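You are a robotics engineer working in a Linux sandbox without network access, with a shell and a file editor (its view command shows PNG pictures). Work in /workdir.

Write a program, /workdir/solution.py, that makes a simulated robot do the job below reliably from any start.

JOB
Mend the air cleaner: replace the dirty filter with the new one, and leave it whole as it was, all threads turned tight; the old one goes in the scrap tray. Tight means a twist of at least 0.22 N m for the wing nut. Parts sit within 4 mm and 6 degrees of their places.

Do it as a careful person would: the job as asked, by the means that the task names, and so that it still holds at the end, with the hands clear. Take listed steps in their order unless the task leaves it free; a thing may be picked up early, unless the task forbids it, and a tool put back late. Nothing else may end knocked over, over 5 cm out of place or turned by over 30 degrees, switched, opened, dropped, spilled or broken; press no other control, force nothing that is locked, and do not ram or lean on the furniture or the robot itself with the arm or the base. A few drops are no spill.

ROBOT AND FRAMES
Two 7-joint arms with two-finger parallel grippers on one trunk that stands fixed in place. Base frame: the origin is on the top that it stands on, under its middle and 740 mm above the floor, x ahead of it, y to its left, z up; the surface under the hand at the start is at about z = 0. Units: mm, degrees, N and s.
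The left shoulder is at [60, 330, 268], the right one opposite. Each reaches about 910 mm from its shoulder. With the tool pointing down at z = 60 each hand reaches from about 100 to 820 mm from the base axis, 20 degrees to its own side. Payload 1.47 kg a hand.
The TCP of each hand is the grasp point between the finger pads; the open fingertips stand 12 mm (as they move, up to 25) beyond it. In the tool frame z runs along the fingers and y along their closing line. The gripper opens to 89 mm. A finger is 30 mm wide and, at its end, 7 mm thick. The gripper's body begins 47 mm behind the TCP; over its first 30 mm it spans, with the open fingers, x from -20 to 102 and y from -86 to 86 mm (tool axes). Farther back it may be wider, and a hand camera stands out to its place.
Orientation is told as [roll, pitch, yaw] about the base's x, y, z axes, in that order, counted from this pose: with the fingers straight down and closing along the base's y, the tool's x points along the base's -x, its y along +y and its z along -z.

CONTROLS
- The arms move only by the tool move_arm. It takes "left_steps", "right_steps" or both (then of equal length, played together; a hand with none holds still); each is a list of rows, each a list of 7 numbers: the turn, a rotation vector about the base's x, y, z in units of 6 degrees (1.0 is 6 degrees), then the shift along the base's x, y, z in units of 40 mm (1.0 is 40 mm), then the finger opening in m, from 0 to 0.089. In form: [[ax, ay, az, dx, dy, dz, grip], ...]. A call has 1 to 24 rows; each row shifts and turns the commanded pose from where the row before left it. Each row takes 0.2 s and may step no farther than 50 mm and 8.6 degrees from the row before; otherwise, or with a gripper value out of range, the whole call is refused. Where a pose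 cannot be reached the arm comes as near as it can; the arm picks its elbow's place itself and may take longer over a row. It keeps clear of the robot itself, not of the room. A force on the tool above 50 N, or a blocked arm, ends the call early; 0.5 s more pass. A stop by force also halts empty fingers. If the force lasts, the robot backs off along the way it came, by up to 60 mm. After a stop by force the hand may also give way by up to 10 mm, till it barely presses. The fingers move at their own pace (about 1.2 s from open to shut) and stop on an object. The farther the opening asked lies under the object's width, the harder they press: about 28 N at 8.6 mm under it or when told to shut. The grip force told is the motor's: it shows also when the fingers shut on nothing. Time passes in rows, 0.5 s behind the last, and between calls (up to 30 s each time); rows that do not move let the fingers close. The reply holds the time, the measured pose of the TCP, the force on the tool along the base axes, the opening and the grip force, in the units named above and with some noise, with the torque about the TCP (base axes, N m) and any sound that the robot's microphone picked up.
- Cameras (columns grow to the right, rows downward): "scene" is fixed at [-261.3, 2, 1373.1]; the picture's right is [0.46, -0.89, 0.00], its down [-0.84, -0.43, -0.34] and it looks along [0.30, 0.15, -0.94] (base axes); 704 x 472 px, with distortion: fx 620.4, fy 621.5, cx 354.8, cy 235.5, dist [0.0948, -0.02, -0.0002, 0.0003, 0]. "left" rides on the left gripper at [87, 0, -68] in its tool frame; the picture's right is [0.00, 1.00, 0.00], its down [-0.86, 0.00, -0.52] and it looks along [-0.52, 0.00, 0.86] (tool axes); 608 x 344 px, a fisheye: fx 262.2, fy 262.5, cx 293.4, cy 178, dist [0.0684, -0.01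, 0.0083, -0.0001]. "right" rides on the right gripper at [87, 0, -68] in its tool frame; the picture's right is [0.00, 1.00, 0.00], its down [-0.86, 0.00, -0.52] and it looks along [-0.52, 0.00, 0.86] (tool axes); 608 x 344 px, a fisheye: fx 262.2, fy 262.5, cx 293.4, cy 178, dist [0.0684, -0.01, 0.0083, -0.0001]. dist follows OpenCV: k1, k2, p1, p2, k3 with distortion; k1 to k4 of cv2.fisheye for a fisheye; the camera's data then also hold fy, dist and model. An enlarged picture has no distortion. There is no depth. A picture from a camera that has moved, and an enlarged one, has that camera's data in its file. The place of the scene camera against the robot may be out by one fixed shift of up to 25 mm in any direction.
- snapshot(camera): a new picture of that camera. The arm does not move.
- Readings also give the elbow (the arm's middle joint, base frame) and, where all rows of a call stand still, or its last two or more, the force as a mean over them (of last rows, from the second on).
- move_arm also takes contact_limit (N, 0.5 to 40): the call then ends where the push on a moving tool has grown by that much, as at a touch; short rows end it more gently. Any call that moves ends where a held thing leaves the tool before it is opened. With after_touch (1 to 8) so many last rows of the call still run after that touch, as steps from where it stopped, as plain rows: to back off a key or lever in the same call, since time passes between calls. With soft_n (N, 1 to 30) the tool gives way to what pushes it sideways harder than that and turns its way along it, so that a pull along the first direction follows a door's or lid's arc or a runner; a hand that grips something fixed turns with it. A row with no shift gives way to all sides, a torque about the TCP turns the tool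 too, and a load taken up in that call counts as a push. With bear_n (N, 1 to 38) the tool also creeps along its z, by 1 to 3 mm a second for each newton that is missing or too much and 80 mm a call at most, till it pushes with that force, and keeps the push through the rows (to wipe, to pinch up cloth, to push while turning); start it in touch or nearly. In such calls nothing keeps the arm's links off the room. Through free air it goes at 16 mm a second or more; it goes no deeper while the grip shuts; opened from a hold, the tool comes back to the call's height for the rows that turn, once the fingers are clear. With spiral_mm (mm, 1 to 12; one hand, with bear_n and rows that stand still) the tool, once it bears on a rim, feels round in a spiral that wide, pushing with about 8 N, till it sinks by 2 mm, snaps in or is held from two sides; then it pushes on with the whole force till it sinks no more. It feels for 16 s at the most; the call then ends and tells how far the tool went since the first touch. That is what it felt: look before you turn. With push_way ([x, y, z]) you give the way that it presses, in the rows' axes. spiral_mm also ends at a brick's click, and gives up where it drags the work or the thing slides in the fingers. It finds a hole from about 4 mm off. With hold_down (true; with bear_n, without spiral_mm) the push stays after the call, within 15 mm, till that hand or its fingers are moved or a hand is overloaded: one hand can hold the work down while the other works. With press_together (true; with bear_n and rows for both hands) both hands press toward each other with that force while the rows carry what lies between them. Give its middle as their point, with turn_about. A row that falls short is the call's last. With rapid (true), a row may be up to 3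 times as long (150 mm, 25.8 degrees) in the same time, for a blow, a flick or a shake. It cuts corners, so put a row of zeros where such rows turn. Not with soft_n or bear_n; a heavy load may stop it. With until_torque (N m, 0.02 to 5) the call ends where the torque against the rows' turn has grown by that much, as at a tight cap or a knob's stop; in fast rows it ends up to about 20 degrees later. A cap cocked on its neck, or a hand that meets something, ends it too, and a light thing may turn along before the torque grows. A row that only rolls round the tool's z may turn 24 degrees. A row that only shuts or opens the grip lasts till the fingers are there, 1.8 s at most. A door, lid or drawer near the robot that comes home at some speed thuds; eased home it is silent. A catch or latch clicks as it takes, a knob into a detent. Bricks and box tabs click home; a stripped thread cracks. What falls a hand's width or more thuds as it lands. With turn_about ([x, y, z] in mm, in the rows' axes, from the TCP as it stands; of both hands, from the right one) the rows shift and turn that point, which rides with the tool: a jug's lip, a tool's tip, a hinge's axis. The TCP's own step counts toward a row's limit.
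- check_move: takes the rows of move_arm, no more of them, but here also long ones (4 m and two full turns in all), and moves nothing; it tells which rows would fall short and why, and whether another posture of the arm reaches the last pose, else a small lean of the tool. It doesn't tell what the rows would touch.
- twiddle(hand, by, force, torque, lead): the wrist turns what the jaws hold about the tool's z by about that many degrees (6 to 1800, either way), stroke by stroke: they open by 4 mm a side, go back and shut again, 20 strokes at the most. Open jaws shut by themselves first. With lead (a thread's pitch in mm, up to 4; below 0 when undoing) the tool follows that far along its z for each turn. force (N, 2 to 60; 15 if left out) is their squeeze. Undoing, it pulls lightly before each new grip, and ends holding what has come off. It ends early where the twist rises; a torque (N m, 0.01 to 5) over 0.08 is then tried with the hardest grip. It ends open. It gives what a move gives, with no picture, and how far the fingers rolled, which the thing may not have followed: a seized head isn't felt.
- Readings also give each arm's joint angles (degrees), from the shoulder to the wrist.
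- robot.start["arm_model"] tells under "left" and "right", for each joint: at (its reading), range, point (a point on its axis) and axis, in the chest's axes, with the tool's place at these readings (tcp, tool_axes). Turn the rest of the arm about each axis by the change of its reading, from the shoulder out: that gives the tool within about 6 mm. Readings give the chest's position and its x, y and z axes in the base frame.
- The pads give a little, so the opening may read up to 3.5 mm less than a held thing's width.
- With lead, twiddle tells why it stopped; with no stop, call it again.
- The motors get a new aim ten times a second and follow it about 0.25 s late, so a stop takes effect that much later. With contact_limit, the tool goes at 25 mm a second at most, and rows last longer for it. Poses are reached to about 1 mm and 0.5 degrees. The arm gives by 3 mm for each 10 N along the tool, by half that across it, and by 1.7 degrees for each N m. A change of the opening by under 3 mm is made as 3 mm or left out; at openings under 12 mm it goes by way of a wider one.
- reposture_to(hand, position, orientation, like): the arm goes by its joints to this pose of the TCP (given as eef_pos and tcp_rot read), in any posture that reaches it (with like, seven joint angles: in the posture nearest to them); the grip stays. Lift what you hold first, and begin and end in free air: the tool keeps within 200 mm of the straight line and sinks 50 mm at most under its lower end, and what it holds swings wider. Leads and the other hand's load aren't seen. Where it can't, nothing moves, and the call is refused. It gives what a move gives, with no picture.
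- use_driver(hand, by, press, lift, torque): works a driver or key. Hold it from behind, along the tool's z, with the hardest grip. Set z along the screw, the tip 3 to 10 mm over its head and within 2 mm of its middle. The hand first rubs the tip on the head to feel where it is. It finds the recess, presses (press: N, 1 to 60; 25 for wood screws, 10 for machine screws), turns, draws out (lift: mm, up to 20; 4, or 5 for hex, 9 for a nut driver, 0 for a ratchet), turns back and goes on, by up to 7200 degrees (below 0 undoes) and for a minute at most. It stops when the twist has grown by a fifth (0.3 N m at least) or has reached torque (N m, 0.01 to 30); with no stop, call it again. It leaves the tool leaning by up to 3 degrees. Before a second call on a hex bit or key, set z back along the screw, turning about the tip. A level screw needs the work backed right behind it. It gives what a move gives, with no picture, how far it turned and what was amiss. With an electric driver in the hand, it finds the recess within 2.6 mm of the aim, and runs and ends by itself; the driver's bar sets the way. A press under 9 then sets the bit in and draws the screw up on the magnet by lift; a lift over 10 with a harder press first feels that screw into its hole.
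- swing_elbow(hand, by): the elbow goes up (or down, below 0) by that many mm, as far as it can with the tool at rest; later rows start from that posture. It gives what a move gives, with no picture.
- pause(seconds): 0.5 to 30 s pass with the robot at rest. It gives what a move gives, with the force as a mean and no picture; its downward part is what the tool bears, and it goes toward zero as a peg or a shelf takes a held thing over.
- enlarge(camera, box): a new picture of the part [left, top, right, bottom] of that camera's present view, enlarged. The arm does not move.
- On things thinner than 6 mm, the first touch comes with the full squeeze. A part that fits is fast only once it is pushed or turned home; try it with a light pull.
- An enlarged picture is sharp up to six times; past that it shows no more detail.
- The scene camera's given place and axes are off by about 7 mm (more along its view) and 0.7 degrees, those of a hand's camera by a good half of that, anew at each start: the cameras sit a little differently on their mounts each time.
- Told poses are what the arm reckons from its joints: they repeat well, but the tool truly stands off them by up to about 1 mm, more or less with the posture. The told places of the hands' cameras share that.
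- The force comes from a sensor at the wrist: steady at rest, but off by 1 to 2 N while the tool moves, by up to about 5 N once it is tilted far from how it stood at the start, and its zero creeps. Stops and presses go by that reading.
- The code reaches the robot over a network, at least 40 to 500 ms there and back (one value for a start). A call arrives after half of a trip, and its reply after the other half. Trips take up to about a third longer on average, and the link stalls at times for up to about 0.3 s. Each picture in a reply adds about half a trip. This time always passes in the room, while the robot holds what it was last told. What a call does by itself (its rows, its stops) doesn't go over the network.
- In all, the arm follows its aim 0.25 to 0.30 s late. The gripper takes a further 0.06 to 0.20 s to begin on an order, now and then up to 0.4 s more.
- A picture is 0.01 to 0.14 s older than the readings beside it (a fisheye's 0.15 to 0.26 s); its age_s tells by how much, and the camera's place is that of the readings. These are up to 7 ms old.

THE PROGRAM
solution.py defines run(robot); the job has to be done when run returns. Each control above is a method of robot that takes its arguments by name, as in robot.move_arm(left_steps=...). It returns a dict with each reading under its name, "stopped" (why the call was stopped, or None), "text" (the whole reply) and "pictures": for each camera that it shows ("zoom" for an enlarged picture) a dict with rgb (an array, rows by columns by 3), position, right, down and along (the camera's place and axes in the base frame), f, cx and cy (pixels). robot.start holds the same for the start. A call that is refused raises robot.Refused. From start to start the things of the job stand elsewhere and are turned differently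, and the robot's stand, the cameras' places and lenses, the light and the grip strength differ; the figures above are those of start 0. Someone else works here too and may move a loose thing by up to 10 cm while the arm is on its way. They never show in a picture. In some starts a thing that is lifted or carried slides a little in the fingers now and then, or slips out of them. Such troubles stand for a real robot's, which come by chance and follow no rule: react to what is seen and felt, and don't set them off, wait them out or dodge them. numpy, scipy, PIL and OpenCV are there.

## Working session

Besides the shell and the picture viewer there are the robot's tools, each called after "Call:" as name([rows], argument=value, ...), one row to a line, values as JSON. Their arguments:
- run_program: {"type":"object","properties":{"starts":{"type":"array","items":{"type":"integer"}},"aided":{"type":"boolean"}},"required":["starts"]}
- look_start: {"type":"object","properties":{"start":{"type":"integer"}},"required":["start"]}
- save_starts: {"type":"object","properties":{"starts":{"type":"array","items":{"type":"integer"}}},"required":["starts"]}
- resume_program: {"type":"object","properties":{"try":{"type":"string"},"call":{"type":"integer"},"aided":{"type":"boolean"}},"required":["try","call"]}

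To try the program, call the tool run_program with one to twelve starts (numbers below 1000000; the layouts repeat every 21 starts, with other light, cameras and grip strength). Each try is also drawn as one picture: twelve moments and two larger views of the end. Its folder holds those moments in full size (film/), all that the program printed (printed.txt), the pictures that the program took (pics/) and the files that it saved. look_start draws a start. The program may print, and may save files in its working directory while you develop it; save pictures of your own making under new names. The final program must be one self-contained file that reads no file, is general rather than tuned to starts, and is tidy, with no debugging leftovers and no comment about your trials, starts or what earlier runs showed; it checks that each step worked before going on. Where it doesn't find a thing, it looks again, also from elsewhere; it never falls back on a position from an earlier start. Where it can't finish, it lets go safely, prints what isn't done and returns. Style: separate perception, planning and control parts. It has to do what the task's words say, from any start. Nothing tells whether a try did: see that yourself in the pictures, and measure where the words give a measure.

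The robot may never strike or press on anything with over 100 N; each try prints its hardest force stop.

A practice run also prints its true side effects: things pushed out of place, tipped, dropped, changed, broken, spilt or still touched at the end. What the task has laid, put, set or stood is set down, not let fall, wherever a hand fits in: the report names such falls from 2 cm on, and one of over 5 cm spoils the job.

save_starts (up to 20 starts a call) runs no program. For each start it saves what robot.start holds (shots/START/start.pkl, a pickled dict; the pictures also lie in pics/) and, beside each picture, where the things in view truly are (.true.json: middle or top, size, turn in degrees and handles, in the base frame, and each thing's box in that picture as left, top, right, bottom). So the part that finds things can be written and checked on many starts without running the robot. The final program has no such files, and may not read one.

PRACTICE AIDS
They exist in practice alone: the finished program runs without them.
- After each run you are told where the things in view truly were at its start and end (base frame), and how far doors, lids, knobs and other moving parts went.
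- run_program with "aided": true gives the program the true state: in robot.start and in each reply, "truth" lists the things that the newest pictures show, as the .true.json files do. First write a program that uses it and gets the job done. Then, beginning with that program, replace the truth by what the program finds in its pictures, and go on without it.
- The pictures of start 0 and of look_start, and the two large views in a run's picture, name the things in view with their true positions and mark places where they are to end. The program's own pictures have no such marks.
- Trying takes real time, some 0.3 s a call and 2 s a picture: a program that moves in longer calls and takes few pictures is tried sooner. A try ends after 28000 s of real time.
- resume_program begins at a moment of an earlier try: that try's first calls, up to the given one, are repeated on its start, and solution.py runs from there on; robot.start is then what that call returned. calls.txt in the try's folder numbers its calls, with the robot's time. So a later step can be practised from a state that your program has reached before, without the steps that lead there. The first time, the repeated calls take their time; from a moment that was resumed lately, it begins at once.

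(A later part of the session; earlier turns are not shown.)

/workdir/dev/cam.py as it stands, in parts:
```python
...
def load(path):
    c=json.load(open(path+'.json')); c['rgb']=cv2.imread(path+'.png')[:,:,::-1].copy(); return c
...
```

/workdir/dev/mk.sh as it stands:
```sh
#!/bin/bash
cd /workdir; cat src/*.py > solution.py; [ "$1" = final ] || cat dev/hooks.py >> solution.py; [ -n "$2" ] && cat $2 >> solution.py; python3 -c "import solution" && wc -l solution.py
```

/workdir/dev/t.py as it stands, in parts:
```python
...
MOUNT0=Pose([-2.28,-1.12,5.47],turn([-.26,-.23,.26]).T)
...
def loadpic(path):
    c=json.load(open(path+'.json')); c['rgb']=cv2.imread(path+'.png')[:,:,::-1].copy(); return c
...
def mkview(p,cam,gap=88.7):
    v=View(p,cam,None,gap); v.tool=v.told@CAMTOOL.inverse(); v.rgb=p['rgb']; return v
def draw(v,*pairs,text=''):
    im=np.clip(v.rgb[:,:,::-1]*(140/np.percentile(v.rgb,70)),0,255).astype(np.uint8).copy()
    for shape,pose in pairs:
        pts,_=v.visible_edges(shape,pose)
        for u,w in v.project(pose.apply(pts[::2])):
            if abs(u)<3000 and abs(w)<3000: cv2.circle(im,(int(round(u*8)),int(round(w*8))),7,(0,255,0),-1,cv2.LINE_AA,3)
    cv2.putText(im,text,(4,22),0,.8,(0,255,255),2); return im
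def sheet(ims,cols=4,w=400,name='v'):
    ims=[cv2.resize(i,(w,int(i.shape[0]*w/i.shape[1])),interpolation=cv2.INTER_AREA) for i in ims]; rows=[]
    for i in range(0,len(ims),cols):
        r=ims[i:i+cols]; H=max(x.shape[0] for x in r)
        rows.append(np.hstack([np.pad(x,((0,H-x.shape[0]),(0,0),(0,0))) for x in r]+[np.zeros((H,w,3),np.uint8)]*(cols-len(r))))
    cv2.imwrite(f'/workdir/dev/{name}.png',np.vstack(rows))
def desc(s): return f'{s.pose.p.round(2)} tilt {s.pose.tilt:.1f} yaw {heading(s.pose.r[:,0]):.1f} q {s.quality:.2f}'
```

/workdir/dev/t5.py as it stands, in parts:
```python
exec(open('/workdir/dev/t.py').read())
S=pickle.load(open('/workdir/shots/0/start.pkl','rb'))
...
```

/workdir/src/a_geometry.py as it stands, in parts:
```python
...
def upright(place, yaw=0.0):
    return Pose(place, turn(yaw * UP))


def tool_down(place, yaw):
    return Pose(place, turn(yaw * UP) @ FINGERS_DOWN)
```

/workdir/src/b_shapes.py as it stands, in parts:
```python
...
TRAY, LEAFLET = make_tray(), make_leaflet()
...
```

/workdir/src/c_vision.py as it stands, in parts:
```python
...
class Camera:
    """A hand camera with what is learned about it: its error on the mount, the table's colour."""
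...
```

```bash
cd /workdir; grep -v "^      #" runs/019_start0/printed.txt | cut -c1-230 | head -90
```

```text
   @17 sweep lid: [513.5 141.8  55.2] tilt 0.0 yaw -4 q 0.40 / [467.4 155.5  55.2] tilt 0.0 yaw 2 q 0.37 (0.6s)  TRUE [157.0, 170.0, 71.0] z[55.0, 86.0] tilt 0 yaw -90.0
   @17 sweep lid: [482.1  35.2  55.2] tilt 0.0 yaw 16 q 0.36 / [481.8  71.1  55.2] tilt 0.0 yaw -4 q 0.35 (0.3s)  TRUE [157.0, 170.0, 71.0] z[55.0, 86.0] tilt 0 yaw -90.0
   @17 sweep lid: [155.2 169.4  55.2] tilt 0.0 yaw -4 q 0.59 / [160.2 158.   55.2] tilt 0.0 yaw 1 q 0.34 (0.5s)  TRUE [157.0, 170.0, 71.0] z[55.0, 86.0] tilt 0 yaw -90.0
   @17 sweep lid: [153.7 171.8  55.2] tilt 0.0 yaw 0 q 0.55 / [151.6 156.1  55.2] tilt 0.0 yaw -0 q 0.37 (0.5s)  TRUE [157.0, 170.0, 71.0] z[55.0, 86.0] tilt 0 yaw -90.0
   @17 sweep new filter: [584.9 268.2   0. ] tilt 0.0 yaw 2 q 0.08 / [574.4 225.1   0. ] tilt 0.0 yaw 8 q 0.08 (0.4s)  TRUE [114.0, 497.0, 25.0] z[0.0, 50.0] tilt 0 yaw -4.0
   @17 sweep new filter: [  72.  -307.1    0. ] tilt 0.0 yaw -3 q 0.04 / [584.3  49.9   0. ] tilt 0.0 yaw -9 q 0.04 (0.3s)  TRUE [114.0, 497.0, 25.0] z[0.0, 50.0] tilt 0 yaw -4.0
   @17 sweep new filter: [113.1 499.9  -0. ] tilt 0.0 yaw -1 q 0.83 / [113.1 499.9  -0. ] tilt 0.0 yaw -1 q 0.83 (0.4s)  TRUE [114.0, 497.0, 25.0] z[0.0, 50.0] tilt 0 yaw -4.0
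   @17 sweep new filter: [110.7 505.1  -0. ] tilt 0.0 yaw -0 q 0.84 / [110.7 505.1  -0. ] tilt 0.0 yaw -0 q 0.84 (0.4s)  TRUE [114.0, 497.0, 25.0] z[0.0, 50.0] tilt 0 yaw -4.0
   @17 sweep scrap tray: [ 214.8 -108.8   -0. ] tilt 0.0 yaw -0 q 0.75 / [ 214.8 -108.8   -0. ] tilt 0.0 yaw -0 q 0.75 (1.5s)  TRUE [217.0, -110.0, 20.0] z[0.0, 40.0] tilt 0 yaw -90.0
   @17 sweep scrap tray: [ 218.9 -110.8   -0. ] tilt 0.0 yaw -1 q 0.94 / [ 218.9 -110.8   -0. ] tilt 0.0 yaw -1 q 0.94 (1.0s)  TRUE [217.0, -110.0, 20.0] z[0.0, 40.0] tilt 0 yaw -90.0
   @17 sweep scrap tray: [ 216.4 -112.7   -0. ] tilt 0.0 yaw 0 q 0.94 / [ 216.4 -112.7   -0. ] tilt 0.0 yaw 0 q 0.94 (1.6s)  TRUE [217.0, -110.0, 20.0] z[0.0, 40.0] tilt 0 yaw -90.0
   @17 sweep scrap tray: [ 215.7 -113.1    0. ] tilt 0.0 yaw 90 q 0.85 / [ 215.7 -113.1    0. ] tilt 0.0 yaw -0 q 0.85 (1.7s)  TRUE [217.0, -110.0, 20.0] z[0.0, 40.0] tilt 0 yaw -90.0
   @17 sweep leaflet: [516.7 113.2   0. ] tilt 0.0 yaw 5 q 0.51 / [514.8 109.    0. ] tilt 0.0 yaw 6 q 0.49 (0.8s)  TRUE [510.0, 110.0, 133.0] z[0.0, 265.0] tilt 0 yaw -88.0
   @17 sweep leaflet: [ 101.2 -323.9   -0. ] tilt 0.0 yaw -22 q 0.49 / [ 191.2 -240.2   -0. ] tilt 0.0 yaw 1 q 0.44 (0.6s)  TRUE [510.0, 110.0, 133.0] z[0.0, 265.0] tilt 0 yaw -88.0
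   @17 sweep leaflet: [180.4  63.1  -0. ] tilt 0.0 yaw -1 q 0.40 / [163.4 -28.7   0. ] tilt 0.0 yaw -6 q 0.38 (0.8s)  TRUE [510.0, 110.0, 133.0] z[0.0, 265.0] tilt 0 yaw -88.0
   @17 sweep leaflet: [512.5 116.5   0. ] tilt 0.0 yaw 4 q 0.56 / [512.4 107.4   0. ] tilt 0.0 yaw 4 q 0.53 (0.9s)  TRUE [510.0, 110.0, 133.0] z[0.0, 265.0] tilt 0 yaw -88.0
   parking {'lid': [470.0, -260.0], 'wing nut': [310.0, 170.0], 'washer': [300.0, 60.0]}
   @31 examine lid: [157.5 166.9  60.5] tilt 0.0 yaw -1 q 0.68 (0.2s)  TRUE [157.0, 170.0, 71.0] z[55.0, 86.0] tilt 0 yaw -90.0
   @31 examine lid: [158.  167.1  60.4] tilt 0.0 yaw -4 q 0.68 (0.2s)  TRUE [157.0, 170.0, 71.0] z[55.0, 86.0] tilt 0 yaw -90.0
   @31 examine lid: [159.5 169.4  60.4] tilt 0.0 yaw 2 q 0.72 (0.2s)  TRUE [157.0, 170.0, 71.0] z[55.0, 86.0] tilt 0 yaw -90.0
   @31 examine lid: [157.1 170.7  60.5] tilt 0.0 yaw -6 q 0.70 (0.2s)  TRUE [157.0, 170.0, 71.0] z[55.0, 86.0] tilt 0 yaw -90.0
   calib [157.58, 168.91, 55.2] [-1.3 -1.2  4.7] [0.27, -0.11, -0.04] colour [0.1899999976158142, 0.33000001311302185] [[-0.1, -0.0, 0.0], [0.0, 0.0, -0.1], [0.1, 0.1, -0.0], [0.0, -0.1, 0.1]]
Done: find the things.
   @35 examine wing nut: [157.6 170.   96.5] tilt 0.0 yaw 90 q 0.71 (0.3s)  TRUE [157.0, 170.0, 107.0] z[95.0, 119.0] tilt 0 yaw -90.0
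   @162 examine_held wing nut: [310.2 169.9  74.1] tilt 0.0 yaw 109 q 0.80 (0.3s)  TRUE [309.0, 171.0, 86.0] z[74.0, 98.0] tilt 0 yaw -71.0
   @172 examine wing nut: [310.7 170.4  -0. ] tilt 0.0 yaw -71 q 0.76 (0.3s)  TRUE [310.0, 172.0, 12.0] z[0.0, 24.0] tilt 0 yaw -71.0
Done: take off the wing nut.
   @176 examine washer: [158.  168.8  86.8] tilt 0.0 yaw 1 q 0.70 (0.2s)  TRUE [157.0, 170.0, 91.0] z[86.0, 95.0] tilt 0 yaw -89.0
   @186 examine_held washer: [297.7  58.6  16.2] tilt 2.2 yaw -19 q 0.77 (0.3s)  TRUE [299.0, 61.0, 23.0] z[18.0, 27.0] tilt 0 yaw -110.0
   @196 examine washer: [302.2  60.    1.2] tilt 0.0 yaw -20 q 0.77 (0.2s)  TRUE [301.0, 61.0, 5.0] z[0.0, 9.0] tilt 0 yaw -139.0
Done: take off the washer.
   @200 examine lid: [157.6 169.   55.4] tilt 0.0 yaw 2 q 0.76 (0.2s)  TRUE [157.0, 170.0, 71.0] z[55.0, 86.0] tilt 0 yaw -90.0
   @211 examine_held lid: [ 470.9 -261.4   14.2] tilt 0.0 yaw -69 q 0.70 (0.3s)  TRUE [471.0, -260.0, 30.0] z[13.0, 46.0] tilt 0 yaw -162.0
   @221 examine lid: [ 469.9 -260.2   -0.1] tilt 0.0 yaw -70 q 0.76 (0.2s)  TRUE [470.0, -259.0, 16.0] z[0.0, 31.0] tilt 0 yaw -162.0
Done: take off the lid.
   @225 examine dirty filter: [158.  169.3  14.5] tilt 0.0 yaw 14 q 0.82 (0.2s)  TRUE [157.0, 170.0, 40.0] z[15.0, 65.0] tilt 0 yaw -90.0
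  the fingers met something on their way round the dirty filter; trying again
   @236 examine dirty filter: [158.1 169.2  14.6] tilt 0.0 yaw 22 q 0.82 (0.2s)  TRUE [157.0, 170.0, 40.0] z[15.0, 65.0] tilt 0 yaw -90.0
  the fingers met something on their way round the dirty filter; trying again
   @247 examine dirty filter: [157.8 169.2  14.6] tilt 0.0 yaw 20 q 0.82 (0.2s)  TRUE [157.0, 170.0, 40.0] z[15.0, 65.0] tilt 0 yaw -90.0
  the fingers met something on their way round the dirty filter; trying again
   @258 examine dirty filter: [158.  169.1  14.6] tilt 0.0 yaw 20 q 0.82 (0.2s)  TRUE [157.0, 170.0, 40.0] z[15.0, 65.0] tilt 0 yaw -90.0
  the fingers met something on their way round the dirty filter; trying again
   @269 examine dirty filter: [158.1 169.3  14.6] tilt 0.0 yaw 17 q 0.82 (0.2s)  TRUE [157.0, 170.0, 40.0] z[15.0, 65.0] tilt 0 yaw -90.0
  the fingers met something on their way round the dirty filter; trying again
   @280 examine dirty filter: [158.  169.3  14.6] tilt 0.0 yaw 16 q 0.82 (0.2s)  TRUE [157.0, 170.0, 40.0] z[15.0, 65.0] tilt 0 yaw -90.0
  the fingers met something on their way round the dirty filter; trying again
   @291 examine dirty filter: [158.1 169.2  14.8] tilt 0.0 yaw 14 q 0.81 (0.2s)  TRUE [157.0, 170.0, 40.0] z[15.0, 65.0] tilt 0 yaw -90.0
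  the fingers met something on their way round the dirty filter; trying again
  the left hand did not get where it was sent
Stopped, because the fingers met something on their way round the dirty filter. Not done: put the dirty filter in the scrap tray; seat the new filter; put the lid back; put the washer back; screw the wing nut tight; take the hands
```

View /workdir/runs/019_start0/film.png

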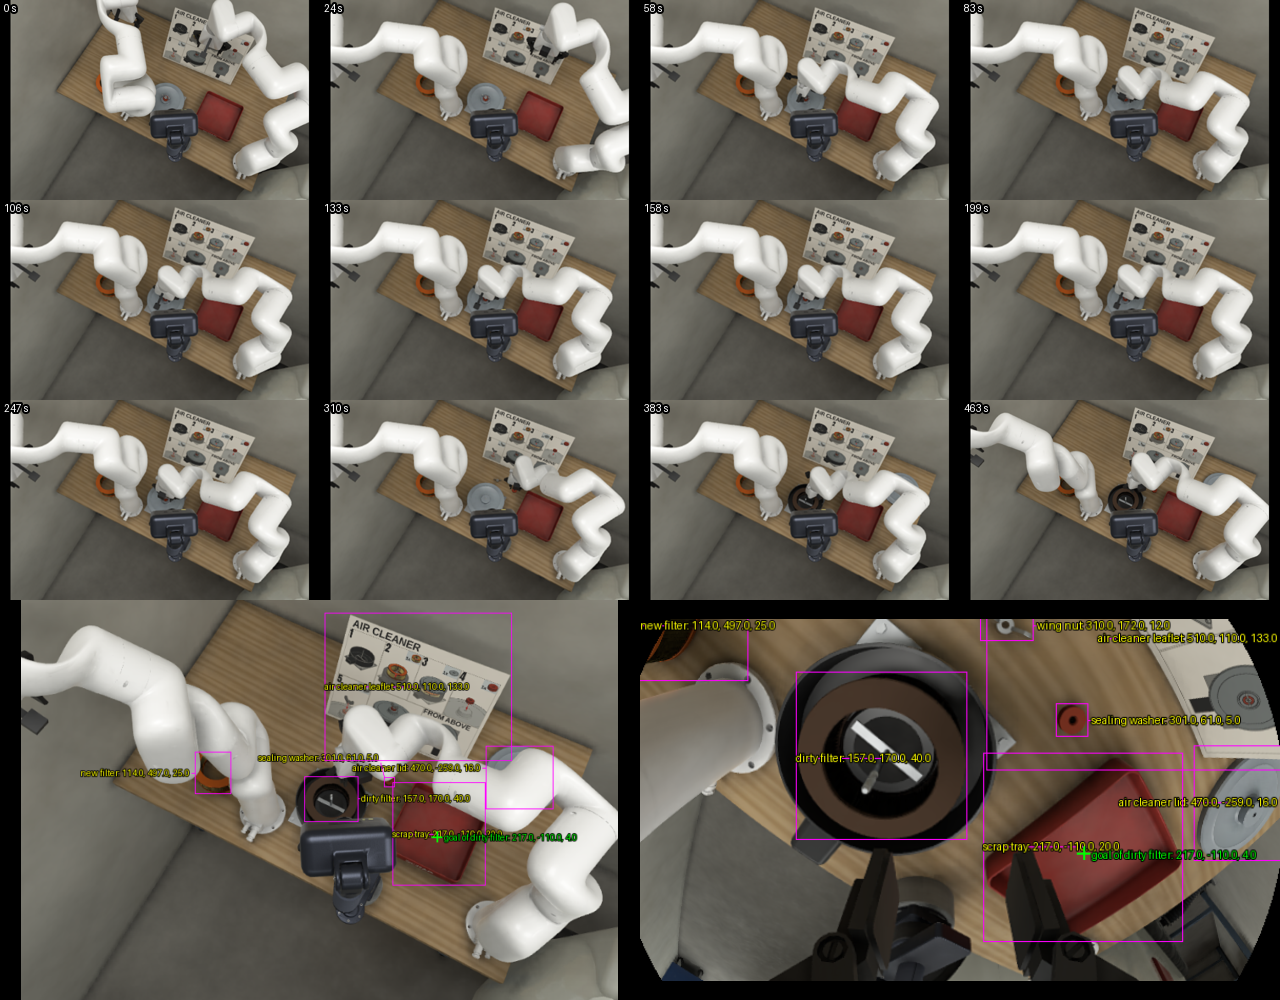

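```bash
cd /workdir; cat > dev/x1.py <<'EOF'
def run(robot):
    class Rb:
        start=dict(robot.start); Refused=robot.Refused
    last=robot.start
    for g in (0.0345,0.030,0.040):
        robot.move_arm(right_steps=[[0,0,0,0,0,8/40,g]]+[[0,0,0,0,0,0,g]]*2)
        r0=robot.pause(seconds=1)
        robot.move_arm(right_steps=[[0,0,0,0,0,-1.5/40,g]]*12,contact_limit=3)
        robot.move_arm(right_steps=[[0,0,0,0,0,-2/40,g]])
        r=robot.pause(seconds=1)
        F=np.subtract(r['right_contact_force'],r0['right_contact_force']); T=np.subtract(r['right_wrist_torque'],r0['right_wrist_torque'])
        print(g,r['right_eef_pos'],F,T.round(2).tolist(),'arm',(np.cross(F,T)/(F@F)*1000))
        robot.move_arm(right_steps=[[0,0,0,0,0,2/40,g]])
    robot.snapshot(camera='right')
EOF
dev/mk.sh dev dev/x1.py; grep -n "#2[6-9]\? \|#3[0-9] \|#4[0-9] \|#5[0-9] \|#6[0-9] " runs/019_start0/printed.txt | cut -c1-190;  grep -n "#1[5-9][0-9] " runs/019_start0/printed.txt | cut -c1-190
```

```text
1400 solution.py
2:      #2 r 3  p[385.1, 69.2, 400.1] r[0.0, 0.0, 0.0] F[0.0, -0.2, -0.3] T-0.01 g88.7 q[48, 10, 3, 76, -1, 94, -129] 
31:      #26 r 16  p[155.2, 169.5, 195.5] r[0.1, 0.1, -90.7] F[-0.3, 0.1, -0.1] T-0.01 g88.7 q[65, 9, 15, 112, -3, 59, -8] 
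32:      #29 r 16  p[155.3, 169.7, 196.0] r[0.2, -0.2, -0.7] F[-0.3, 0.4, 0.3] T-0.01 g88.7 q[57, 10, 24, 112, -5, 59, -97] 
39:      #32 r 16  p[157.8, 169.8, 171.2] r[0.0, 0.0, -90.2] F[-0.2, 0.2, 0.0] T0.0 g88.7 q[67, 11, 13, 113, -3, 56, -9] 
40:      #33 r 1  p[158.2, 169.7, 170.7] r[0.0, 0.0, -90.1] F[-0.3, 0.1, -0.1] T-0.01 g58.0 q[67, 11, 13, 113, -3, 56, -9] 
42:      #36 r 18  p[157.6, 169.5, 152.1] r[0.1, 0.0, 179.7] F[-0.5, 0.0, 0.2] T0.0 g58.0 q[72, 12, 8, 115, -2, 53, 81] 
43:      #37 r 1  p[158.2, 168.3, 152.4] r[0.0, 0.1, 179.7] F[-0.4, 0.1, 0.1] T0.0 g58.0 q[71, 12, 8, 115, -2, 53, 81] 
44:      #38 r 1  p[157.5, 169.4, 151.9] r[0.0, 0.1, 179.7] F[-0.4, 0.0, -0.1] T0.0 g58.0 q[71, 12, 8, 115, -2, 53, 81] 
45:      #39 r 1  p[157.6, 169.4, 152.0] r[0.0, 0.1, 179.7] F[-0.5, 0.0, -0.1] T0.0 g58.0 q[71, 12, 8, 115, -2, 53, 81] 
46:      #40 r 12 {'contact_limit': 4} p[157.3, 169.0, 123.6] r[0.0, 0.1, 179.7] F[-0.4, -0.2, 0.3] T0.01 g58.0 q[71, 15, 8, 117, -3, 49, 81] 
47:      #41 r 1  p[157.4, 169.5, 124.0] r[-0.1, 0.1, 179.7] F[-0.9, 2.8, 0.1] T-0.02 g45.5 q[71, 15, 8, 117, -3, 49, 81] 
48:      #42 r 3  p[157.4, 169.5, 124.0] r[-0.1, 0.1, 179.7] F[-0.9, 2.8, 0.1] T-0.01 g45.5 q[71, 15, 8, 117, -3, 49, 81] 
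49:      #43 r 1  p[157.4, 169.5, 123.9] r[-0.1, 0.1, 179.7] F[-0.6, 0.5, 0.4] T0.01 g45.5 q[71, 15, 8, 117, -3, 49, 81] 
50:      #44 r 3  p[157.4, 169.5, 123.9] r[-0.1, 0.1, 179.7] F[-0.5, 0.2, 0.2] T0.01 g45.5 q[71, 15, 8, 117, -3, 49, 81] 
51:      #45 r 10  p[157.0, 169.5, 124.3] r[-0.2, 0.2, -0.9] F[-0.4, 2.8, -0.1] T-0.04 g46.1 q[53, 16, 27, 116, -10, 50, -93] 
52:      #46 r 3  p[157.0, 169.5, 124.3] r[-0.2, 0.2, -0.9] F[-0.3, 2.9, 0.0] T-0.03 g46.1 q[53, 16, 27, 116, -10, 50, -93] 
53:      #47 r 1  p[157.0, 169.5, 124.3] r[-0.2, 0.2, -1.0] F[0.2, 1.7, -1.8] T0.03 g46.1 q[53, 16, 27, 116, -10, 50, -93] 
54:      #48 r 3  p[157.0, 169.5, 124.3] r[-0.2, 0.2, -1.1] F[0.0, 1.0, -2.5] T0.03 g46.1 q[53, 16, 27, 116, -10, 50, -93] 
55:      #49 r 1  p[157.0, 169.5, 124.3] r[-0.2, 0.2, -1.2] F[-0.4, -0.4, -0.1] T0.03 g46.1 q[53, 16, 27, 116, -10, 50, -93] 
56:      #50 r 1  p[157.0, 169.4, 124.2] r[-0.1, 0.0, -1.1] F[-0.2, 0.2, -0.3] T0.0 g57.7 q[53, 16, 27, 116, -10, 50, -93] 
57:      #51 r 8  p[157.8, 169.1, 123.3] r[0.1, -0.2, 178.5] F[0.2, 0.2, -0.3] T0.0 g57.7 q[72, 15, 8, 117, -2, 49, 82] 
58:      #52 r 1  p[157.8, 169.4, 124.5] r[0.1, -0.2, 178.8] F[-0.1, 0.4, -0.2] T-0.01 g57.7 q[72, 15, 8, 117, -2, 49, 82] 
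59:      #53 r 1  p[157.8, 169.8, 124.7] r[0.1, -0.2, 178.9] F[-0.1, 0.4, 0.0] T0.01 g46.1 q[72, 15, 8, 116, -2, 49, 82] 
60:      #54 r 10  p[157.3, 169.7, 124.9] r[0.1, -0.1, -0.8] F[-0.8, -1.1, 2.6] T-0.04 g46.1 q[51, 16, 29, 117, -11, 50, -93] 
61:      #55 r 3  p[157.3, 169.7, 124.9] r[0.0, -0.1, -0.8] F[-0.9, -1.3, 2.5] T-0.03 g46.1 q[51, 16, 29, 117, -11, 50, -93] 
62:      #56 r 1  p[157.3, 169.6, 125.0] r[0.1, -0.1, -0.9] F[0.0, 2.1, -4.6] T0.04 g46.1 q[51, 16, 29, 117, -11, 49, -92] 
63:      #57 r 3  p[157.3, 169.7, 125.0] r[0.1, -0.1, -1.0] F[-0.2, 1.2, -5.7] T0.04 g46.1 q[51, 16, 29, 117, -11, 49, -92] 
64:      #58 r 1  p[157.3, 169.7, 125.0] r[0.0, -0.1, -1.0] F[-0.5, -1.2, 0.0] T0.04 g46.1 q[51, 16, 29, 117, -11, 50, -92] 
65:      #59 r 1  p[157.3, 169.7, 124.9] r[0.1, -0.1, -1.0] F[-0.3, -0.1, 0.0] T0.0 g57.7 q[51, 16, 29, 117, -11, 50, -92] 
66:      #60 r 8  p[157.4, 169.4, 125.0] r[-0.1, -0.1, 178.5] F[-0.1, 0.1, 0.0] T0.0 g57.7 q[73, 14, 6, 117, -2, 49, 82] 
67:      #61 r 1  p[157.6, 169.2, 126.0] r[-0.1, -0.1, 178.8] F[-0.2, 0.0, -0.1] T-0.01 g57.7 q[73, 14, 6, 117, -2, 49, 81] 
68:      #62 r 1  p[157.6, 169.5, 126.2] r[-0.1, -0.1, 178.9] F[-0.2, 0.1, -0.1] T0.0 g46.1 q[73, 14, 6, 117, -2, 49, 81] 
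69:      #63 r 10  p[157.5, 169.7, 126.6] r[-0.2, -0.1, -1.1] F[-0.3, -1.6, 2.7] T-0.04 g46.1 q[53, 16, 28, 116, -10, 50, -93] 
70:      #64 r 3  p[157.5, 169.7, 126.6] r[-0.2, -0.1, -1.0] F[-0.1, -1.7, 2.7] T-0.04 g46.1 q[53, 16, 28, 116, -10, 50, -93] 
71:      #65 r 1  p[157.5, 169.7, 126.6] r[-0.2, -0.1, -1.1] F[0.6, 2.0, -4.7] T0.04 g46.1 q[53, 16, 28, 116, -10, 50, -93] 
72:      #66 r 3  p[157.5, 169.7, 126.6] r[-0.2, -0.1, -1.2] F[0.3, 1.1, -6.1] T0.04 g46.1 q[53, 16, 28, 116, -10, 50, -93] 
73:      #67 r 1  p[157.5, 169.7, 126.6] r[-0.2, -0.1, -1.2] F[-0.2, -1.2, -0.4] T0.03 g46.1 q[53, 16, 28, 116, -10, 50, -93] 
74:      #68 r 1  p[157.5, 169.8, 126.6] r[-0.2, -0.1, -1.2] F[-0.1, -0.2, -0.3] T-0.01 g57.7 q[53, 16, 28, 116, -10, 50, -93] 
75:      #69 r 8  p[157.8, 169.2, 126.9] r[0.0, 0.0, 178.7] F[0.1, -0.1, -0.2] T0.0 g57.7 q[71, 14, 8, 117, -3, 49, 82] 
156:      #150 r 8  p[157.8, 169.1, 135.9] r[0.0, -0.1, 178.7] F[-0.1, 0.2, -0.4] T-0.01 g58.0 q[71, 14, 8, 116, -2, 51, 82] 
157:      #151 r 1  p[157.7, 169.1, 135.9] r[0.0, -0.1, 179.0] F[-0.1, 0.2, -0.4] T0.0 g58.0 q[71, 14, 8, 116, -2, 51, 82] 
158:      #152 r 1  p[157.7, 169.5, 136.1] r[0.0, -0.1, 179.0] F[-0.1, 0.3, -0.3] T0.01 g46.1 q[71, 14, 8, 116, -2, 51, 82] 
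159:      #153 r 10  p[157.4, 169.2, 136.3] r[0.2, -0.1, -1.3] F[-0.2, 0.2, -0.3] T-0.02 g46.1 q[53, 15, 28, 116, -9, 51, -93] 
160:      #154 r 3  p[157.3, 169.2, 136.3] r[0.2, -0.1, -1.2] F[0.0, 0.2, -0.3] T-0.02 g46.1 q[53, 15, 28, 116, -9, 51, -93] 
161:      #155 r 1  p[157.4, 169.2, 138.0] r[0.2, -0.1, -1.2] F[-0.2, 0.2, -0.6] T-0.02 g46.1 q[53, 15, 28, 116, -9, 51, -93] 
162:      #156 r 3  p[157.4, 169.2, 138.0] r[0.2, -0.1, -1.2] F[-0.1, 0.3, -0.6] T-0.02 g46.1 q[53, 15, 28, 116, -9, 51, -93] 
163:      #157 r 1  p[157.2, 169.4, 136.1] r[0.2, -0.1, -1.2] F[-0.1, 0.3, -0.2] T-0.02 g46.1 q[53, 15, 28, 116, -9, 51, -93] 
164:      #158 r 2 {'contact_limit': 12} p[157.2, 169.2, 142.6] r[0.3, -0.1, -1.2] F[-0.1, 0.1, -0.7] T-0.01 g46.1 q[52, 14, 28, 116, -9, 52, -94] 
165:      #159 r 24  p[313.0, 177.5, 109.6] r[0.0, -0.1, -153.9] F[0.0, 0.5, -0.7] T0.0 g46.1 q[68, 26, -6, 103, 3, 52, 35] 
166:      #160 r 1  p[309.5, 170.3, 109.7] r[0.0, -0.1, -160.3] F[-0.5, 0.6, -0.8] T-0.01 g46.1 q[69, 25, -6, 105, 4, 51, 42] 
168:      #163 r 5  p[310.7, 171.2, 41.1] r[0.0, -0.1, -160.3] F[0.0, 0.2, -0.8] T0.0 g46.1 q[68, 32, -5, 106, 4, 42, 41] 
169:      #164 r 1  p[309.7, 170.6, 41.7] r[0.0, -0.1, -160.3] F[-0.1, 0.3, -0.8] T0.0 g46.1 q[68, 31, -5, 107, 4, 42, 41] 
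170:      #165 r 1  p[309.8, 170.6, 41.6] r[0.0, -0.1, -160.3] F[0.0, 0.2, -0.8] T0.0 g46.1 q[68, 31, -5, 107, 4, 42, 41] 
171:      #166 r 1  p[310.7, 171.2, 40.5] r[0.0, -0.1, -160.3] F[-0.1, 0.2, -0.9] T-0.01 g46.1 q[68, 32, -5, 106, 4, 42, 41] 
172:      #167 r 8 {'contact_limit': 3.0} p[310.6, 171.2, 35.4] r[0.0, 0.0, -160.3] F[0.0, 0.5, -0.1] T0.0 g46.1 q[68, 32, -5, 106, 4, 42, 41] stopped in row 7 (right hand): the force on the
173:      #168 r 1  p[310.6, 171.2, 35.3] r[0.0, 0.0, -160.3] F[0.0, 0.2, -0.4] T0.0 g58.0 q[68, 32, -5, 106, 4, 41, 41] 
174:      #169 r 3  p[309.8, 170.9, 70.0] r[0.0, 0.0, -160.3] F[0.0, 0.2, -0.8] T-0.01 g58.0 q[68, 28, -5, 106, 4, 46, 41] 
175:      #170 r 3  p[310.7, 169.8, 76.2] r[0.0, 0.0, -161.3] F[-0.3, 0.2, -0.5] T0.0 g58.0 q[68, 28, -5, 106, 4, 46, 42] 
178:      #173 r 13  p[157.5, 168.7, 156.7] r[0.0, 0.1, -150.3] F[0.2, 0.3, -0.4] T-0.01 g58.0 q[78, 12, 1, 115, 0, 54, 50] 
179:      #174 r 1  p[157.8, 168.8, 156.5] r[0.0, 0.1, -150.2] F[0.0, 0.3, -0.6] T-0.01 g42.0 q[78, 12, 1, 115, 0, 54, 49] 
181:      #177 r 2  p[157.7, 168.6, 127.3] r[0.2, -0.1, -149.4] F[-0.1, 0.2, -0.6] T0.0 g42.0 q[77, 14, 2, 116, -1, 49, 49] 
182:      #178 r 1  p[158.6, 169.2, 128.4] r[0.1, 0.0, -149.4] F[-0.1, 0.4, -0.4] T-0.01 g42.0 q[77, 14, 2, 116, -1, 50, 49] 
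183:      #179 r 1  p[157.7, 168.6, 127.6] r[0.1, 0.0, -149.4] F[0.0, 0.2, -0.7] T-0.01 g42.0 q[77, 14, 2, 117, -1, 49, 49] 
184:      #180 r 1  p[157.8, 168.6, 127.7] r[0.1, 0.0, -149.5] F[-0.1, 0.3, -0.6] T-0.01 g42.0 q[77, 14, 2, 117, -1, 49, 49] 
185:      #181 r 6 {'contact_limit': 4} p[157.8, 168.9, 113.3] r[0.1, -0.1, -149.5] F[-0.1, 0.1, -0.3] T-0.01 g42.0 q[77, 16, 2, 117, -1, 47, 49] 
186:      #182 r 1  p[157.8, 169.0, 113.4] r[0.1, 0.0, -149.5] F[-0.1, 0.3, -0.1] T0.0 g26.7 q[77, 16, 2, 117, -1, 47, 49] 
187:      #183 r 7 {'contact_limit': 12} p[157.7, 168.8, 141.6] r[0.1, 0.0, -149.5] F[-0.2, 0.2, -0.7] T-0.01 g26.7 q[77, 13, 2, 116, -1, 51, 49] 
188:      #184 r 15  p[299.7, 59.8, 45.1] r[0.2, 0.3, -170.2] F[-0.2, 0.1, -0.7] T-0.01 g26.7 q[68, 16, -9, 131, 4, 33, 46] 
190:      #187 r 1  p[301.1, 60.9, 35.8] r[-0.1, 2.7, -170.2] F[-0.1, 0.2, -0.9] T0.0 g26.7 q[69, 17, -10, 133, 2, 29, 48] 
191:      #188 r 1  p[300.8, 60.7, 34.5] r[-0.1, 2.6, -170.2] F[-0.1, 0.3, -0.7] T0.0 g26.7 q[69, 17, -10, 133, 2, 29, 48] 
192:      #189 r 1  p[300.3, 61.8, 35.7] r[-0.1, 2.6, -170.2] F[-0.1, 0.4, -0.5] T-0.01 g26.7 q[69, 17, -10, 133, 2, 29, 48] 
193:      #190 r 1  p[300.9, 60.8, 35.5] r[-0.1, 2.6, -170.2] F[0.0, 0.4, -0.5] T-0.01 g26.7 q[69, 17, -10, 133, 2, 29, 48] 
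194:      #191 r 9 {'contact_limit': 3.0} p[300.6, 60.4, 27.9] r[-0.1, 2.6, -170.2] F[0.1, 0.3, -0.3] T0.0 g26.7 q[69, 18, -10, 133, 2, 28, 48] stopped in row 7 (right hand): the force on th
195:      #192 r 1  p[300.5, 60.4, 27.8] r[-0.1, 2.6, -170.2] F[-0.1, 0.2, -0.7] T0.0 g41.5 q[69, 18, -10, 133, 2, 28, 48] 
196:      #193 r 3  p[299.2, 59.4, 62.5] r[-0.1, 2.6, -170.2] F[-0.2, 0.3, -0.9] T-0.01 g41.5 q[69, 12, -10, 133, 0, 33, 49] 
197:      #194 r 3  p[300.3, 59.5, 68.6] r[-0.2, 0.1, -168.6] F[-0.1, 0.2, -0.5] T-0.01 g41.5 q[68, 12, -9, 131, 3, 37, 44] 
200:      #197 r 16  p[157.7, 169.4, 192.7] r[0.1, 0.0, -90.2] F[0.1, 0.5, -0.5] T-0.01 g41.5 q[74, 9, 5, 112, -1, 59, -10] 
201:      #198 r 1  p[157.6, 169.4, 192.4] r[0.1, 0.0, -90.2] F[0.2, 0.3, -0.7] T0.0 g61.5 q[74, 9, 5, 112, -1, 59, -10] 
```

Call:
resume_program(try="019_start0", call=231, aided=true)

```text
start 0: the program ran to its end; ended at 395 s after 19 calls; force stops 0; side effects: none; picture: runs/020_start0/film.png
truly, at the start (base frame, mm): new filter middle [114.0, 497.0, 25.0], turned -4.0 degrees; air cleaner lid middle [157.0, 170.0, 71.0], turned -90.0 degrees; sealing washer middle [157.0, 170.0, 91.0], turned -90.0 degrees; wing nut middle [157.0, 170.0, 107.0], turned -90.0 degrees; cleaner scrap top [217.0, -110.0, 4.0], turned -90.0 degrees; air cleaner leaflet middle [510.0, 110.0, 133.0], turned -88.0 degrees; scrap tray middle [217.0, -110.0, 20.0], turned -90.0 degrees
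truly, at the end (base frame, mm): new filter middle [114.0, 497.0, 25.0], turned -4.0 degrees; air cleaner lid middle [470.0, -259.0, 16.0], turned -162.0 degrees; sealing washer middle [301.0, 61.0, 5.0], turned -139.0 degrees; wing nut middle [310.0, 172.0, 12.0], turned -71.0 degrees; dirty filter middle [157.0, 170.0, 40.0], turned -90.0 degrees; cleaner scrap top [217.0, -110.0, 4.0], turned -90.0 degrees; scrap tray middle [217.0, -110.0, 20.0], turned -90.0 degrees; air cleaner leaflet middle [510.0, 110.0, 133.0], turned -88.0 degrees
0.0345 [204.5, 135.7, 65.7] [2.2 0.3 2.7] [0.07, 0.2, -0.07] arm [-45.9  28.1  34.3]
0.03 [204.8, 136.2, 65.6] [ 0.4 -1.1  3.4] [0.15, 0.18, 0.05] arm [-51.6  37.9  18.3]
0.04 [204.5, 136.3, 66.4] [ 1.2 -0.9  3.2] [0.13, 0.21, 0.03] arm [-56.   30.4  29.5]
```

```bash
cd /workdir; python3 - <<'EOF'
s=open('dev/t.py').read()
s=s.replace("def desc(s)","def newcam(corr=None,col=(.2,.35)):\n    c=Camera(loadpic('/workdir/shots/0/pics/000_right'),tool_down([385.7,69.9,328],-.1)); c.correction=corr or c.correction; c.table_colour=np.array(col); return c\ndef desc(s)")
open('dev/t.py','w').write(s)
EOF
cat > dev/t6.py <<'EOF'
exec(open('/workdir/dev/t.py').read())
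cam=newcam(MOUNT0); ims=[]
for n in (8,17):
    fs=sorted(glob.glob('runs/019_start0/pics/*right.png'))
print(fs)
for f in fs[1:5]:
    v=mkview(loadpic(f[:-4]),cam); ims.append(draw(v,(LEAFLET,upright([510,110,0],2))))
sheet(ims,2,800)
EOF
python3 dev/t6.py; cat shots/0/pics/000_right.true.json | python3 -c "import json,sys; [print(t) for t in json.load(sys.stdin)['things']]"
```

```text
['runs/019_start0/pics/000_right.png', 'runs/019_start0/pics/010_right.png', 'runs/019_start0/pics/014_right.png', 'runs/019_start0/pics/018_right.png', 'runs/019_start0/pics/022_right.png', 'runs/019_start0/pics/247_right.png']
{'name': 'new filter', 'centre': [114.0, 497.0, 25.0], 'size': [138.0, 138.0, 50.0], 'yaw': -4.0, 'tilt': 0, 'foot_top_z': [0.0, 50.0], 'box': [487, -111, 595, 24]}
{'name': 'air cleaner lid', 'centre': [157.0, 170.0, 71.0], 'size': [199.0, 199.0, 31.0], 'yaw': -90.0, 'tilt': 0, 'foot_top_z': [55.0, 86.0], 'box': [295, -146, 497, 25]}
{'name': 'sealing washer', 'centre': [157.0, 170.0, 91.0], 'size': [26.0, 26.0, 9.0], 'yaw': -90.0, 'tilt': 0, 'foot_top_z': [86.0, 95.0], 'box': [373, -105, 411, -72]}
{'name': 'wing nut', 'centre': [157.0, 170.0, 107.0], 'size': [46.0, 14.0, 24.0], 'yaw': -90.0, 'tilt': 0, 'foot_top_z': [95.0, 119.0], 'box': [373, -106, 430, -76]}
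{'name': 'cleaner scrap', 'top': [217.0, -110.0, 4.0], 'size': [204.0, 204.0], 'yaw': -90.0}
{'name': 'air cleaner leaflet', 'centre': [510.0, 110.0, 133.0], 'size': [420.0, 193.0, 265.0], 'yaw': -88.0, 'tilt': 0, 'foot_top_z': [0.0, 265.0], 'box': [154, 111, 515, 328]}
{'name': 'scrap tray', 'centre': [217.0, -110.0, 20.0], 'size': [210.0, 210.0, 40.0], 'yaw': -90.0, 'tilt': 0, 'foot_top_z': [0.0, 40.0], 'box': [43, -111, 255, 81]}
```

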